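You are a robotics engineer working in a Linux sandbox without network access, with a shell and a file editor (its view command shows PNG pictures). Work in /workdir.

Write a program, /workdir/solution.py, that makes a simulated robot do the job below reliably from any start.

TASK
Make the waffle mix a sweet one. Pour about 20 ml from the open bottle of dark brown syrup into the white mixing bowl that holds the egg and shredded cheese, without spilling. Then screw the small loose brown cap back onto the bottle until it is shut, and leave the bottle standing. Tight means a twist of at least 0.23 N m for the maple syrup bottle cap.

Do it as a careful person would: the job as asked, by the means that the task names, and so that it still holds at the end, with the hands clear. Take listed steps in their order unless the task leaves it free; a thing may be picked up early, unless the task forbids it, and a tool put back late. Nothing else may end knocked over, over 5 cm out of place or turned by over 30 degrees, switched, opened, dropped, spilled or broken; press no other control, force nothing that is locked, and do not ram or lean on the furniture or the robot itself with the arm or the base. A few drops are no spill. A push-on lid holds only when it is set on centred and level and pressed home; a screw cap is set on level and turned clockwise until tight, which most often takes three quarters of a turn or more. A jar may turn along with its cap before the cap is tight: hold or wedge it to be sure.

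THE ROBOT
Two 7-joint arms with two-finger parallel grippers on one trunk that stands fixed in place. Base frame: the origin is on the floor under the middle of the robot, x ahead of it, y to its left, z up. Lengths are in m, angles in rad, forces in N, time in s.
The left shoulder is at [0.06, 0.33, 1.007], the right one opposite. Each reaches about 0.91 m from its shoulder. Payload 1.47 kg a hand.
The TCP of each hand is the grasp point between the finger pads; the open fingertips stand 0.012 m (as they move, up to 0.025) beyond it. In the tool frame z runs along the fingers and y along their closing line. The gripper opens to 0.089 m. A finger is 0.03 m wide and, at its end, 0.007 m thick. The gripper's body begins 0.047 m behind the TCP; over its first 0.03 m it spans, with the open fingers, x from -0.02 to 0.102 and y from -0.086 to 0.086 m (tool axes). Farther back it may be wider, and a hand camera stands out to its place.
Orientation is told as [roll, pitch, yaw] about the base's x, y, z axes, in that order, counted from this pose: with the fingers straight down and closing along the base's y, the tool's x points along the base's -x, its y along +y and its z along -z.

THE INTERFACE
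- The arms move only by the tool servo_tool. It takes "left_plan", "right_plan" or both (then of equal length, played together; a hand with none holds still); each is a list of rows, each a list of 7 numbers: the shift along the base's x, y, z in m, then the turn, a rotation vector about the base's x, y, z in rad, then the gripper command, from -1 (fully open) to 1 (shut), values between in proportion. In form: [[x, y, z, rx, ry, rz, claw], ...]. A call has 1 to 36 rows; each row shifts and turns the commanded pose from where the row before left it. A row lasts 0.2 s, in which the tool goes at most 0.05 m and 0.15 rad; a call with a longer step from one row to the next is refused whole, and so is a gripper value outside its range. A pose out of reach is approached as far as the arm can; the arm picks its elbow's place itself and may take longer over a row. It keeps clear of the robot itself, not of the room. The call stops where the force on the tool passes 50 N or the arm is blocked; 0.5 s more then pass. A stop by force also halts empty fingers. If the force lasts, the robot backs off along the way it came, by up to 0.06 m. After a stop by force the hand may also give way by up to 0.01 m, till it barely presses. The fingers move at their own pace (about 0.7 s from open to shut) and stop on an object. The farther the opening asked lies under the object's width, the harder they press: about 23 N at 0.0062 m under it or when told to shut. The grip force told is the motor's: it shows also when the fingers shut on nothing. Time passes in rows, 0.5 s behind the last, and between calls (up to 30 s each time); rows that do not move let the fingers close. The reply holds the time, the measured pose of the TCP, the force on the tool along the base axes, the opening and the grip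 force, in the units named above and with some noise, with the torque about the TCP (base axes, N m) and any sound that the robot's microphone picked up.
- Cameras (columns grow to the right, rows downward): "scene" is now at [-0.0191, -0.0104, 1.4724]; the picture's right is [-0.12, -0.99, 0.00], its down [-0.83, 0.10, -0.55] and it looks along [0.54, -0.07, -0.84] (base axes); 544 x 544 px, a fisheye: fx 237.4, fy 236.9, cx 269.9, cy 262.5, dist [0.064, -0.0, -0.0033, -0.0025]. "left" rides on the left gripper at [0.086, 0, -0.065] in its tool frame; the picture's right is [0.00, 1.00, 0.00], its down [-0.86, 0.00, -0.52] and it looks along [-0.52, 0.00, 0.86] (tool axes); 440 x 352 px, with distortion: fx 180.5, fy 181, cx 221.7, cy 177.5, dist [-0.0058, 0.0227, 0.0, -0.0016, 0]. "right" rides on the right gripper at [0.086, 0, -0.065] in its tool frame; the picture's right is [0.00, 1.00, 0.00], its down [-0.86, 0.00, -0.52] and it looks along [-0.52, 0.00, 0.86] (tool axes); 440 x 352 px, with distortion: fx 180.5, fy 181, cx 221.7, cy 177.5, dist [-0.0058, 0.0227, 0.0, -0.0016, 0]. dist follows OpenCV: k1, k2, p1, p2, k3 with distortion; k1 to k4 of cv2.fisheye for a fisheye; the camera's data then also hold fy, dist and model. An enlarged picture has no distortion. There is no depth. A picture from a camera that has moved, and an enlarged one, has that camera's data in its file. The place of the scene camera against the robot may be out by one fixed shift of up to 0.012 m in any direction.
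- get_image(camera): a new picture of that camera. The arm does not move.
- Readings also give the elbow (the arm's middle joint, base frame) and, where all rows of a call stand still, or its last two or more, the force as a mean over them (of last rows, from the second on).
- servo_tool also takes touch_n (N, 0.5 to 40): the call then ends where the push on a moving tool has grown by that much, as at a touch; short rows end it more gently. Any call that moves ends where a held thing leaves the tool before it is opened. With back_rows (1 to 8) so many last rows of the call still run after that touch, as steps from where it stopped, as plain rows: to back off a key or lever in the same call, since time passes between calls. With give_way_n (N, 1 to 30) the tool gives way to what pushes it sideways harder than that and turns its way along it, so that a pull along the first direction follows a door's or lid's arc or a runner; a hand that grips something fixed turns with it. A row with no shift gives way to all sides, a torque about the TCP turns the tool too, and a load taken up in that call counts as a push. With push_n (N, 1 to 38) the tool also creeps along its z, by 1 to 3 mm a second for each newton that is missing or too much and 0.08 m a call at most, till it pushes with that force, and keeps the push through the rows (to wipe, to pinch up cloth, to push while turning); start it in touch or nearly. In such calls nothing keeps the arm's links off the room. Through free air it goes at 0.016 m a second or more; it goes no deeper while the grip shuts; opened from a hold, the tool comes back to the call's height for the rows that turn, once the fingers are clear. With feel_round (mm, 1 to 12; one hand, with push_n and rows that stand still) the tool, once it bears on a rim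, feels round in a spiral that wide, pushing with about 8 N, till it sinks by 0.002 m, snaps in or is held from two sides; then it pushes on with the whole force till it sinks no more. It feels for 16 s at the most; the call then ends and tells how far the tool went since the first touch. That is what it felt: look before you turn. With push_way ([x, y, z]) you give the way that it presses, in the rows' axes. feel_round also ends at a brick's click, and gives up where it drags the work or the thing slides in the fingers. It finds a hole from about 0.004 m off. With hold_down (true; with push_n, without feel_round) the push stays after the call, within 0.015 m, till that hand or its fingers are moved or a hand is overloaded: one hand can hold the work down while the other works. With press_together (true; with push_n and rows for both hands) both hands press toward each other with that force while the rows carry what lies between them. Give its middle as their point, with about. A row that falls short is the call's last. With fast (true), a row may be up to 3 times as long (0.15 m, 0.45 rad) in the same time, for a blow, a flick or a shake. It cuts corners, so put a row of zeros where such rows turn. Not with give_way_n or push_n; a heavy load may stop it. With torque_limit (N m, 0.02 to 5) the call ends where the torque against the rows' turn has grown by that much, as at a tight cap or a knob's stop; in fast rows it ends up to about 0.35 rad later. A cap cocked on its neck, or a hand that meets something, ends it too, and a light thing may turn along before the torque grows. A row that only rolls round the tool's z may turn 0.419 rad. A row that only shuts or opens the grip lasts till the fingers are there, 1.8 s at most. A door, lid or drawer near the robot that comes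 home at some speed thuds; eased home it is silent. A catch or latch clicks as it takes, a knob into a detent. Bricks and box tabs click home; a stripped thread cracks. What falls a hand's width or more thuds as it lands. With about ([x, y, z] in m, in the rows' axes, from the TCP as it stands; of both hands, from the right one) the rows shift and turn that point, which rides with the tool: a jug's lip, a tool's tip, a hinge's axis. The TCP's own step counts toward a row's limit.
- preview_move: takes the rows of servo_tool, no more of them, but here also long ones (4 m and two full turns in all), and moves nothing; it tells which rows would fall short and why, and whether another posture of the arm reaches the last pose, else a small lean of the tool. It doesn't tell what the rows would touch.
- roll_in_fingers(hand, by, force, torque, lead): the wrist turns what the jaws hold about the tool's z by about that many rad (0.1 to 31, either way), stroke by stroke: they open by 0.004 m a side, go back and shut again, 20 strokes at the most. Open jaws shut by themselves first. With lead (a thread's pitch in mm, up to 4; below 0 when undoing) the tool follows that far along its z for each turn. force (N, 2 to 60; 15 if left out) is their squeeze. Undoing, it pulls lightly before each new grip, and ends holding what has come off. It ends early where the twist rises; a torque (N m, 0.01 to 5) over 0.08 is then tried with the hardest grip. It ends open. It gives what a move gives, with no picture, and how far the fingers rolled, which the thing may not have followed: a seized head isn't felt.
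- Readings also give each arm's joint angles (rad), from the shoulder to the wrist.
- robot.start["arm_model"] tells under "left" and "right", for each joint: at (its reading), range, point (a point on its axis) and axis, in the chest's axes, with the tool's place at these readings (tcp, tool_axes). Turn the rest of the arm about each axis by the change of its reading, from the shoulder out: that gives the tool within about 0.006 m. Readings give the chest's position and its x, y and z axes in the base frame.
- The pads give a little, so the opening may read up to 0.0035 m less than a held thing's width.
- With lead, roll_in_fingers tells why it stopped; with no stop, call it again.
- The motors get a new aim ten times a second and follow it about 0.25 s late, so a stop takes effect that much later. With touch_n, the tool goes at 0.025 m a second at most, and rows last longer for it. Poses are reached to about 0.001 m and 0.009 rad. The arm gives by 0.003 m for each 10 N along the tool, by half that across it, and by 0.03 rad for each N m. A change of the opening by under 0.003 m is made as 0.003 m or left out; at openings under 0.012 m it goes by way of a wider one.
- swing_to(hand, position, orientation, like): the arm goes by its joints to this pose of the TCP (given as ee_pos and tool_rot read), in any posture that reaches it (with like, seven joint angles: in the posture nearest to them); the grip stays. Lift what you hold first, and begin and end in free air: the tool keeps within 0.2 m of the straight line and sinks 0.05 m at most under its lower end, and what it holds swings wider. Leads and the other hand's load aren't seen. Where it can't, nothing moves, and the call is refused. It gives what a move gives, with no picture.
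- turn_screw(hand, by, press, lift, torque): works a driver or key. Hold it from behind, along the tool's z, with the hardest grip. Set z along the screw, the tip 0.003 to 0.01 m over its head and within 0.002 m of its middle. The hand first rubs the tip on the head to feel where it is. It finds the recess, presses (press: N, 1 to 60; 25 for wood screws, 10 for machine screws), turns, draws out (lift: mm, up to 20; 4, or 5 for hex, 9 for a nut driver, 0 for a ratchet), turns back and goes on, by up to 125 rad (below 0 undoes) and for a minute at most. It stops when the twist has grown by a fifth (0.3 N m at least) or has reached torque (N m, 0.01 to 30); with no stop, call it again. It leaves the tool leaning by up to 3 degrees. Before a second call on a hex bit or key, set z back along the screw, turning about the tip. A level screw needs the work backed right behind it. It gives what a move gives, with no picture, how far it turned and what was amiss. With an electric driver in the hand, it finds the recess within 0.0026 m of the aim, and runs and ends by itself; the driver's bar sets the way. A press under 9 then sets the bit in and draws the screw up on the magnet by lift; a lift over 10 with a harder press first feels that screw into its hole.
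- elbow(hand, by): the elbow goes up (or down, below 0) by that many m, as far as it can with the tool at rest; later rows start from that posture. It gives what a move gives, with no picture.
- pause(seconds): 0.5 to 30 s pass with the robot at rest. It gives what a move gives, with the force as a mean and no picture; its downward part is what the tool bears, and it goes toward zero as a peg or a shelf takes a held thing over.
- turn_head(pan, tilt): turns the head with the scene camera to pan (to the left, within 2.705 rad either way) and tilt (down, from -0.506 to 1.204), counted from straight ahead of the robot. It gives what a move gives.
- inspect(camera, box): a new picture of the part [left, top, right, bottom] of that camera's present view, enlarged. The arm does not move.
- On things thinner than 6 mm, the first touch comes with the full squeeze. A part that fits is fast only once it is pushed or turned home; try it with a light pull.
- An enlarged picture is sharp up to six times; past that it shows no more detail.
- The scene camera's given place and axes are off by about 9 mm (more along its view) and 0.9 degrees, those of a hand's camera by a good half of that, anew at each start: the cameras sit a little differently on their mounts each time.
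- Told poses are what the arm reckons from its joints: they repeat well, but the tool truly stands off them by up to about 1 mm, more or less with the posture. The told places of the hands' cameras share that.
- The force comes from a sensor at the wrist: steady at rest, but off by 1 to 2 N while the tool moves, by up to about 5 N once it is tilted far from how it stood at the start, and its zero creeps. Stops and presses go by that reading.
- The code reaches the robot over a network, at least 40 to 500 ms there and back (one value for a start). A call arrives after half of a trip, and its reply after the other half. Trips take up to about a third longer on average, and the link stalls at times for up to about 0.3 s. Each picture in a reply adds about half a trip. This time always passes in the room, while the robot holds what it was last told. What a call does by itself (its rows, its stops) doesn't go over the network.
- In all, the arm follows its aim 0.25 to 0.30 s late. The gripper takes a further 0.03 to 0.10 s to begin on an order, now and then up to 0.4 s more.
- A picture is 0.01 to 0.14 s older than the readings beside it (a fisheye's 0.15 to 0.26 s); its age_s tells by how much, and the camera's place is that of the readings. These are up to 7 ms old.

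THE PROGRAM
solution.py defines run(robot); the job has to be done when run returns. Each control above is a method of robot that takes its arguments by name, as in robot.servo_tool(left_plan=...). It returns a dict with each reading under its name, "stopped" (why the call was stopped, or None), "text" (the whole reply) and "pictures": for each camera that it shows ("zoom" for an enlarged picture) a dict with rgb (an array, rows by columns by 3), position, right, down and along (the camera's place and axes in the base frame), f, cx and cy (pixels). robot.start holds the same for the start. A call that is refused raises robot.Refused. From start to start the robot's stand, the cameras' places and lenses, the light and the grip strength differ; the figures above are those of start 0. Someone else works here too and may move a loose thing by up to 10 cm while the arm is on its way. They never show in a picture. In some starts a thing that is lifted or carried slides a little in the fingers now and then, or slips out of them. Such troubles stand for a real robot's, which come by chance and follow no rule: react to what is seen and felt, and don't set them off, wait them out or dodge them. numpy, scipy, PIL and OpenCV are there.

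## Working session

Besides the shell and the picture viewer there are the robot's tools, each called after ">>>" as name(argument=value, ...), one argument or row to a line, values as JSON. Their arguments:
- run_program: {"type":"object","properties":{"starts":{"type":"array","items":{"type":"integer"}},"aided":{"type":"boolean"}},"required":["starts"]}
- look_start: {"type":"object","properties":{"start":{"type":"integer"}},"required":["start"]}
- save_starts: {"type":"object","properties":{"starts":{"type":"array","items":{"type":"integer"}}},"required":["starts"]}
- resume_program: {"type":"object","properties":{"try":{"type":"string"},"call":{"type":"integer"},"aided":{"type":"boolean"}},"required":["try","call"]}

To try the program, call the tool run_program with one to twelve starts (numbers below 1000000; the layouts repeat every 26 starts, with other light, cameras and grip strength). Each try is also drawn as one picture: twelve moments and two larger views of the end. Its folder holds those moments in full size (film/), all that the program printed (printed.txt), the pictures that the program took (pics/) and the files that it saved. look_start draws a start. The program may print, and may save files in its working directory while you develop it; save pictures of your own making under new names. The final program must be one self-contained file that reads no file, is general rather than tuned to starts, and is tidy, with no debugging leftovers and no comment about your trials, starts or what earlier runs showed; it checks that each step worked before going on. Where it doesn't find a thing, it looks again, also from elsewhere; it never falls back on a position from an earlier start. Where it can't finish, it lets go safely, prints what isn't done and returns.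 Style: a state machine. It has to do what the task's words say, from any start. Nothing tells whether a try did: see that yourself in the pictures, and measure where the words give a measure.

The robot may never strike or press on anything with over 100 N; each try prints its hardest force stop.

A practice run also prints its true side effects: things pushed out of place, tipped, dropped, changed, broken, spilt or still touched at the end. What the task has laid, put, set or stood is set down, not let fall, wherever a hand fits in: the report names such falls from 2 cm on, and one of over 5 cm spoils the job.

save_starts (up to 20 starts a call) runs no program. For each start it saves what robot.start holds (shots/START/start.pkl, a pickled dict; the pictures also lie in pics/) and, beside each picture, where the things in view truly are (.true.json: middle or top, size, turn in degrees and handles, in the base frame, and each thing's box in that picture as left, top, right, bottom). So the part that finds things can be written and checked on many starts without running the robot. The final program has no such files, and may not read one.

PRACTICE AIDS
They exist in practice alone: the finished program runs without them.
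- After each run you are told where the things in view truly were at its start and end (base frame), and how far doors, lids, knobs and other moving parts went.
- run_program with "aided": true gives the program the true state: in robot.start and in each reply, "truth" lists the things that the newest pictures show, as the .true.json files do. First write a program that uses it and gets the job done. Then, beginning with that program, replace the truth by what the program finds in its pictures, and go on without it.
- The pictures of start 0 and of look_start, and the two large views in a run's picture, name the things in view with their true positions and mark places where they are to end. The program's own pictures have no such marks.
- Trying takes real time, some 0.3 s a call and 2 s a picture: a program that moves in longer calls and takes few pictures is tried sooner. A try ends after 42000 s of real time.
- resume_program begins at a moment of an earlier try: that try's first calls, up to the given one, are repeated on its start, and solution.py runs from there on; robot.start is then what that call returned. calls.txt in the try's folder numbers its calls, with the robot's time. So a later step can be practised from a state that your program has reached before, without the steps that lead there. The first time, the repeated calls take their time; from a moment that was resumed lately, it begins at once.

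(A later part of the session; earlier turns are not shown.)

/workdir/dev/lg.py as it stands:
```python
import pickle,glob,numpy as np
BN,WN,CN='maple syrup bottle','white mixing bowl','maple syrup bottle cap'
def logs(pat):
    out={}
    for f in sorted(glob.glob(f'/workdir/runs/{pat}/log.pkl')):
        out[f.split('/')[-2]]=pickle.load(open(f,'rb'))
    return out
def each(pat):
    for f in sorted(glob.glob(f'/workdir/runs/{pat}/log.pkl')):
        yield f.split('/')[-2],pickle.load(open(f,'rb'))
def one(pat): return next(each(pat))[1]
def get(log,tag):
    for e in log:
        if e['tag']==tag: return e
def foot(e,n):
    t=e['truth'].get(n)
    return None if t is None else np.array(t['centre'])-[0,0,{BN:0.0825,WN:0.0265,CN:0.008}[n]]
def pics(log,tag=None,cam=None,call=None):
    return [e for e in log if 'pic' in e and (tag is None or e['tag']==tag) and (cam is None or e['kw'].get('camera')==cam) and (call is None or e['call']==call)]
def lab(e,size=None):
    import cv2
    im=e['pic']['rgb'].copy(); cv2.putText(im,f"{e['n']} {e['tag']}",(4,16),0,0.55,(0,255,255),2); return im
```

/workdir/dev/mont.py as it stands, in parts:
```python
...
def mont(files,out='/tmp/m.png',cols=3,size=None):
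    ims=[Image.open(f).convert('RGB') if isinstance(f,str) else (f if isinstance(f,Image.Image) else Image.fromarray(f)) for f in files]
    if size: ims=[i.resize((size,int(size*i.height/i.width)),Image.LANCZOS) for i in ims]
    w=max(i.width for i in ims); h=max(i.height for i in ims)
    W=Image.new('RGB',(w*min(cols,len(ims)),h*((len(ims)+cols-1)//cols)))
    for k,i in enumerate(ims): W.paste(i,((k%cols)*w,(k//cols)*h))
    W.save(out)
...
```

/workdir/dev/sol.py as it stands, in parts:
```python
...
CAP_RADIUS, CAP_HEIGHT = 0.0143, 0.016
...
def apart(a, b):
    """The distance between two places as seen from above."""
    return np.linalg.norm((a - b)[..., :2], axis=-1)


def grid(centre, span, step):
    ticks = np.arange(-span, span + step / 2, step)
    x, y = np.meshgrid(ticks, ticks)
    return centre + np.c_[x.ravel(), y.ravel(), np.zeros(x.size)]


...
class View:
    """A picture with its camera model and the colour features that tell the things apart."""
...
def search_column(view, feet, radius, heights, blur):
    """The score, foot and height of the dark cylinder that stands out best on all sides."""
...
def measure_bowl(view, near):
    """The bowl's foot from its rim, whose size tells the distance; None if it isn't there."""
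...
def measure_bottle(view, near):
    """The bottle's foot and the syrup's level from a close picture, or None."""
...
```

View /tmp/m.png

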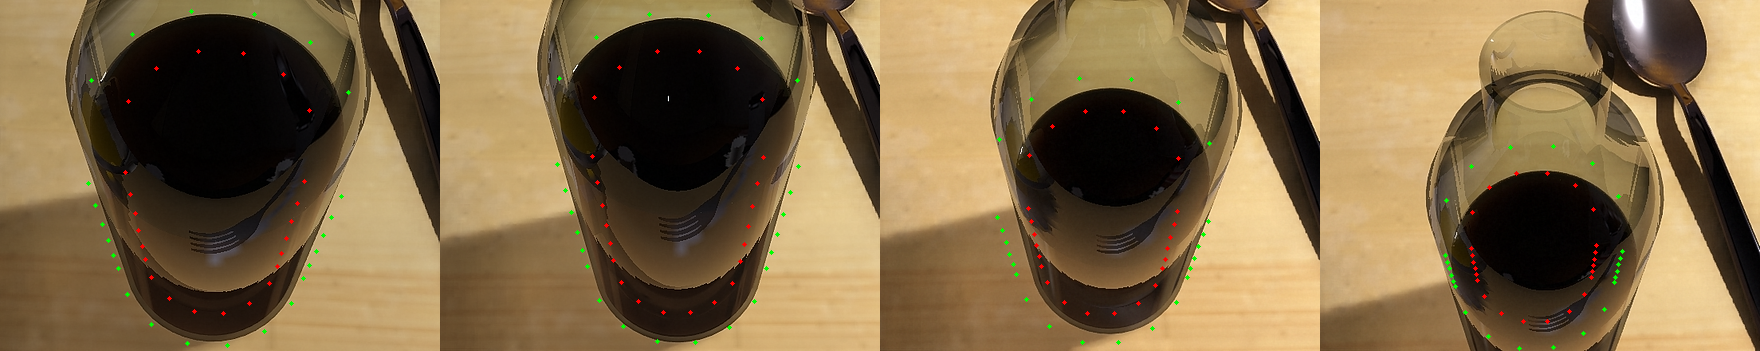

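```bash
cd /workdir/dev; python - <<'EOF'
from sol import *; from lg import *
np.set_printoptions(precision=2,suppress=True,linewidth=160)
log=one('014_start14')
for n in (BN,WN,CN): print(log[-1]['truth'][n])
for e in pics(log,cam='right',call='inspect'):
    B=foot(e,BN); m=measure_bottle(View(e['pic']),B)
    r=e['read']
    print(e['n'],None if m is None else ((m[0]-B)*1000,round(m[1]*1000,1)),(np.array(e['pic']['position'])-B)*1000,round(e['pic']['f']))
EOF
```

```text
{'name': 'maple syrup bottle', 'centre': [0.748, -0.13, 1.016], 'size': [0.056, 0.056, 0.165], 'yaw': -78.0, 'tilt': 0, 'foot_top_z': [0.934, 1.099]}
{'name': 'white mixing bowl', 'centre': [0.715, 0.019, 0.961], 'size': [0.165, 0.162, 0.053], 'yaw': -90.0, 'tilt': 0, 'foot_top_z': [0.934, 0.987]}
{'name': 'maple syrup bottle cap', 'centre': [0.612, 0.288, 0.922], 'size': [0.029, 0.028, 0.016], 'yaw': -88.0, 'tilt': 0, 'foot_top_z': [0.914, 0.93]}
10 (array([3.17, 3.01, 6.98]), np.float64(70.8)) [-77.3   8.5 259.3] 728
13 None [-96.2   4.8 278.5] 720
16 None [-66.7   6.3 278.6] 735
26 None [-85.4   4.8 271.9] 728
29 None [-69.7   5.7 271.6] 729
32 None [-74.2   6.3 271.7] 728
42 (array([3.08, 2.95, 6.77]), np.float64(70.8)) [-77.    9.7 260. ] 735
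45 None [-96.4   4.3 278.5] 728
48 None [-67.2   6.2 278.4] 735
58 None [-84.7   4.5 271.3] 728
61 None [-70.1   6.  271.6] 729
64 None [-74.5   5.  271.8] 729
74 None [-85.5   5.3 271.9] 728
77 None [-69.2   6.  271.8] 729
80 None [-74.4   5.5 271.4] 728
90 (array([2.99, 2.94, 7.3 ]), np.float64(70.6)) [-85.3   6.7 272.4] 737
93 (array([-0.6 ,  3.07, 10.12]), np.float64(70.4)) [-85.3 -83.  224.9] 490
96 (array([1.38, 2.76, 9.44]), np.float64(70.6)) [-125.3    5.   226.1] 493
99 (array([1.47, 2.72, 9.47]), np.float64(70.5)) [-123.8    3.6  221.2] 490
117 (array([1.98, 3.04, 9.22]), np.float64(61.3)) [-124.1    3.7  220.9] 490
143 (array([1.91, 2.98, 9.32]), np.float64(61.3)) [-124.     4.8  222. ] 494
154 (array([1.41, 3.28, 9.34]), np.float64(61.5)) [-122.3    3.8  221.8] 484
169 (array([1.47, 3.21, 9.  ]), np.float64(61.5)) [-123.2    4.6  221.1] 490
173 (array([1.45, 3.  , 9.29]), np.float64(61.4)) [-123.6    2.7  220.5] 490
```

```bash
cd /workdir/dev; cat > t10.py <<'EOF'
from sol import *; from lg import *; from mont import *
import time
np.set_printoptions(precision=2,suppress=True,linewidth=160)
def tr(log,n,i):
    for e in log[i:]:
        if n in e['truth']: return np.r_[e['truth'][n]['centre'][:2],0.934]
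def two(v,T,c,span,step,r,hs,ex,blur):
    f=grid(c,span,step); f=f[apart(f,c)<span]; n=apart(f,T)<ex
    a=search_column(v,f[n],r,hs,blur); b=search_column(v,f[~n],r,hs,blur)
    return f"{a[0]:.2f} {b[0]:.2f} {(b[1]-T)[:2]*1000}"
for k,log in each('01[13]*'):
    W=tr(log,WN,0); B=tr(log,BN,0); C=tr(log,CN,0)
    z=View(get(log,'scene_zoom')['pic']); w=measure_bowl(z,W); d=w-W
    t=time.time()
    print(k,'B',two(z,B+d,w,0.28,0.004,0.027,np.arange(0.045,0.113,0.008),0.05,0.004),'|',two(z,B+d,w,0.28,0.005,0.027,np.arange(0.045,0.113,0.01),0.05,0.005),'C',two(z,C+d,w,0.28,0.002,CAP_RADIUS,[CAP_HEIGHT],0.025,0.003),'|',two(z,C+d,w,0.28,0.003,CAP_RADIUS,[CAP_HEIGHT],0.025,0.004),round(time.time()-t,1))
EOF
python t10.py
```

```text
011_start1 B 0.82 0.45 [ 69. -11.] | 0.73 0.44 [ 70. -11.] C 0.71 0.35 [  93. -283.] | 0.75 0.44 [  91. -282.] 1.7
011_start2 B 0.72 0.46 [57. -7.] | 0.77 0.48 [55. -6.] C 0.75 0.34 [  85. -281.] | 0.82 0.41 [  79. -279.] 1.5
011_start3 B 0.68 0.37 [-279.   41.] | 0.71 0.46 [-275.   39.] C 0.73 0.47 [ 199. -339.] | 0.79 0.47 [ 202. -339.] 1.5
011_start4 B 0.74 0.42 [57. -7.] | 0.76 0.43 [60. -6.] C 0.74 0.31 [  91. -279.] | 0.79 0.42 [  94. -282.] 1.4
011_start5 B 0.66 0.38 [61. -7.] | 0.73 0.41 [-280.  114.] C 0.75 0.37 [  91. -281.] | 0.81 0.40 [  94. -282.] 1.4
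011_start6 B 0.69 0.39 [57. -7.] | 0.69 0.41 [-275.   39.] C 0.72 0.37 [ 193. -339.] | 0.80 0.45 [ 196. -339.] 1.4
011_start7 B 0.77 0.36 [-247.  105.] | 0.83 0.46 [-250.  104.] C 0.70 0.31 [  83. -285.] | 0.77 0.41 [  85. -285.] 1.4
011_start8 B 0.81 0.41 [ 49. -11.] | 0.75 0.45 [-285.  104.] C 0.74 0.34 [  61. -281.] | 0.77 0.43 [  76. -285.] 1.6
013_start11 B 0.72 0.43 [65. -7.] | 0.78 0.44 [65. -6.] C 0.77 0.33 [  83. -279.] | 0.80 0.42 [  82. -279.] 1.5
013_start12 B 0.70 0.42 [53. -7.] | 0.74 0.44 [-265.   39.] C 0.76 0.45 [ 197. -339.] | 0.79 0.52 [ 199. -339.] 1.6
```

```bash
cd /workdir/dev; python -c "
from lg import *; from mont import *
l=one('013_start11'); a=[e['pic']['rgb'] for e in l if e['tag']=='tilt'][:2]
l=one('014_start14'); a+=[lab(e) for e in l if e['n'] in (92,93,126,127,130,131)and 'pic' in e]
a+=[lab(e) for e in pics(l,'pour',cam='scene',call='inspect')][:1]
mont(a,cols=4,size=440)
"; grep -n "" ../runs/014_start14/calls.txt | sed -n 99,140p | cut -d: -f2 | tr '\n' ';'
```

```text
99 113.1 s inspect;100 115.2 s servo_tool;101 115.5 s get_image;102 117.5 s servo_tool;103 119.3 s servo_tool;104 119.6 s get_image;105 120.0 s get_image;106 120.4 s inspect;107 124.1 s servo_tool;108 128.8 s servo_tool;109 130.5 s servo_tool;110 134.3 s pause;111 137.2 s servo_tool;112 138.2 s servo_tool;113 143.2 s servo_tool;114 144.5 s servo_tool;115 146.2 s servo_tool;116 146.5 s get_image;117 147.0 s inspect;118 147.4 s get_image;119 147.7 s inspect;120 149.5 s servo_tool;121 153.6 s servo_tool;122 153.8 s get_image;123 154.2 s inspect;124 156.9 s servo_tool;125 157.2 s get_image;126 157.6 s inspect;127 160.5 s servo_tool;128 160.7 s get_image;129 161.1 s inspect;130 162.4 s servo_tool;131 165.7 s servo_tool;132 166.6 s servo_tool;133 168.6 s servo_tool;134 170.2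 s servo_tool;135 170.4 s get_image;136 172.6 s servo_tool;137 172.8 s get_image;138 173.2 s inspect;139 173.6 s get_image;140 175.6 s servo_tool;
```

View /tmp/m.png

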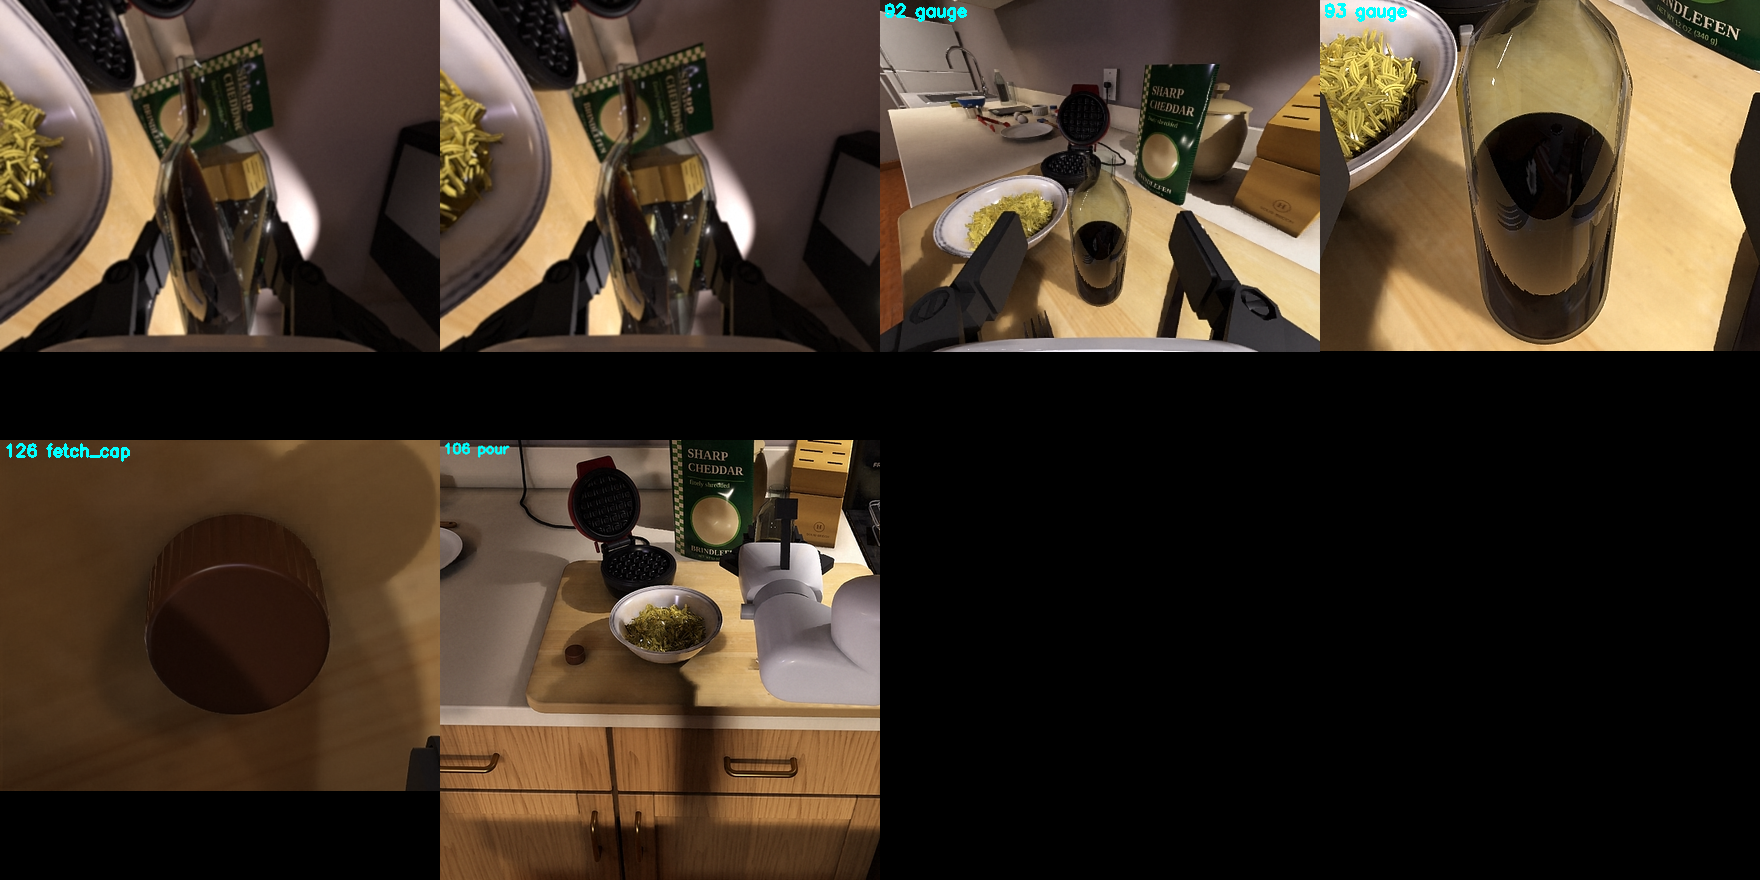

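```bash
cd /workdir/dev; python - <<'EOF'
from lg import *
l=one('014_start14')
for i,e in enumerate(l):
    if 'touch_n' in e['kw'] or e['n'] in (102,103,147):
        s='right' if 'right_plan' in e['kw'] else 'left'
        for f in l[i-1:i+2]:
            r=f['read']; print(f['n'],f['call'],r.get(s+'_ee_pos'),r.get(s+'_force'),r.get(s+'_mean force'),r.get(s+'_opening'),r.get('stopped'))
        print()
print(l[109]['read']['text'][:1500])
EOF
```

```text
101 get_image None None None None None
102 servo_tool [0.7476, -0.13, 1.0188] [-2.8, -0.7, -1.0] [-2.67, -0.54, -1.02] 0.054 None
103 servo_tool [0.748, -0.1298, 1.0938] [-2.4, -0.6, -3.4] None 0.054 None

102 servo_tool [0.7476, -0.13, 1.0188] [-2.8, -0.7, -1.0] [-2.67, -0.54, -1.02] 0.054 None
103 servo_tool [0.748, -0.1298, 1.0938] [-2.4, -0.6, -3.4] None 0.054 None
104 get_image None None None None None

112 servo_tool [0.7477, -0.1304, 1.0945] [-2.5, -0.5, -2.9] None 0.054 None
113 servo_tool [0.7478, -0.1298, 1.0201] [-2.2, -0.5, -1.4] None 0.054 stopped in row 21 (right hand): the force on the tool changed by as much as was asked; the commanded pose now lies on the row's line, as far along as the tool got
114 servo_tool [0.7478, -0.1297, 1.0202] [-2.3, -0.4, -0.9] [-2.37, -0.5, -0.97] 0.0883 None

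130 servo_tool [0.6802, 0.1519, 0.9759] [-0.4, -0.6, -0.1] None 0.0521 None
131 servo_tool [0.6805, 0.1514, 0.9563] [-0.7, -0.8, 0.3] None 0.0521 stopped in row 12 (left hand): the force on the tool changed by as much as was asked; the commanded pose now lies on the row's line, as far along as the tool got
132 servo_tool [0.6803, 0.1514, 0.9609] [-0.3, -0.7, -0.6] None 0.0521 None

146 servo_tool [0.7484, -0.1297, 1.0177] [-2.5, -0.9, -1.1] [-2.5, -0.7, -1.08] 0.054 None
147 servo_tool [0.7487, -0.13, 1.093] [-2.1, -0.4, -3.2] None 0.0528 None
148 get_image None None None None None

149 servo_tool [0.7488, -0.1287, 1.093] [-2.2, -0.5, -3.3] None 0.0528 None
150 servo_tool [0.7492, -0.1289, 1.0594] [-1.7, -0.6, -1.7] None 0.0528 stopped in row 11 (right hand): the force on the tool changed by as much as was asked; the commanded pose now lies on the row's line, as far along as the tool got
151 servo_tool [0.7491, -0.1289, 1.0594] [-2.3, -0.5, -1.3] [-2.25, -0.53, -1.28] 0.0883 None

time_s: 134.3
left_ee_pos: [0.4204, 0.3601, 1.2001]
left_tool_rot: [-0.004, 0.002, -1.572]
left_force: [-0.6, -0.2, -0.4]
left_mean force: [-0.7, -0.15, -0.33]
left_ft_torque: [0.03, -0.09, 0.0]
left_opening: 0.0887
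left_finger_force: 0.1
left_joint angles: [-0.274, -0.297, 0.147, 1.662, 0.04, 1.775, 1.443]
left_elbow: [0.028, 0.3129, 1.3022]
right_ee_pos: [0.7272, -0.0765, 1.0725]
right_tool_rot: [1.578, 0.525, -1.585]
right_force: [-2.4, -0.4, -3.0]
right_mean force: [-2.46, -0.42, -2.99]
right_ft_torque: [0.04, -0.12, 0.1]
right_opening: 0.054
right_finger_force: 27.5
right_joint angles: [-0.583, 0.82, 1.328, 1.929, -2.658, 1.161, 0.983]
right_elbow: [0.274, -0.4101, 1.1981]
chest position: [-0.0, -0.0, 1.007]
chest axes: [[1.0, 0.0, -0.0001], [0.0, 1.0, 0.0], [0.0001, 0.0, 1.0]]
head pan, tilt: [-0.002, 0.618]
```

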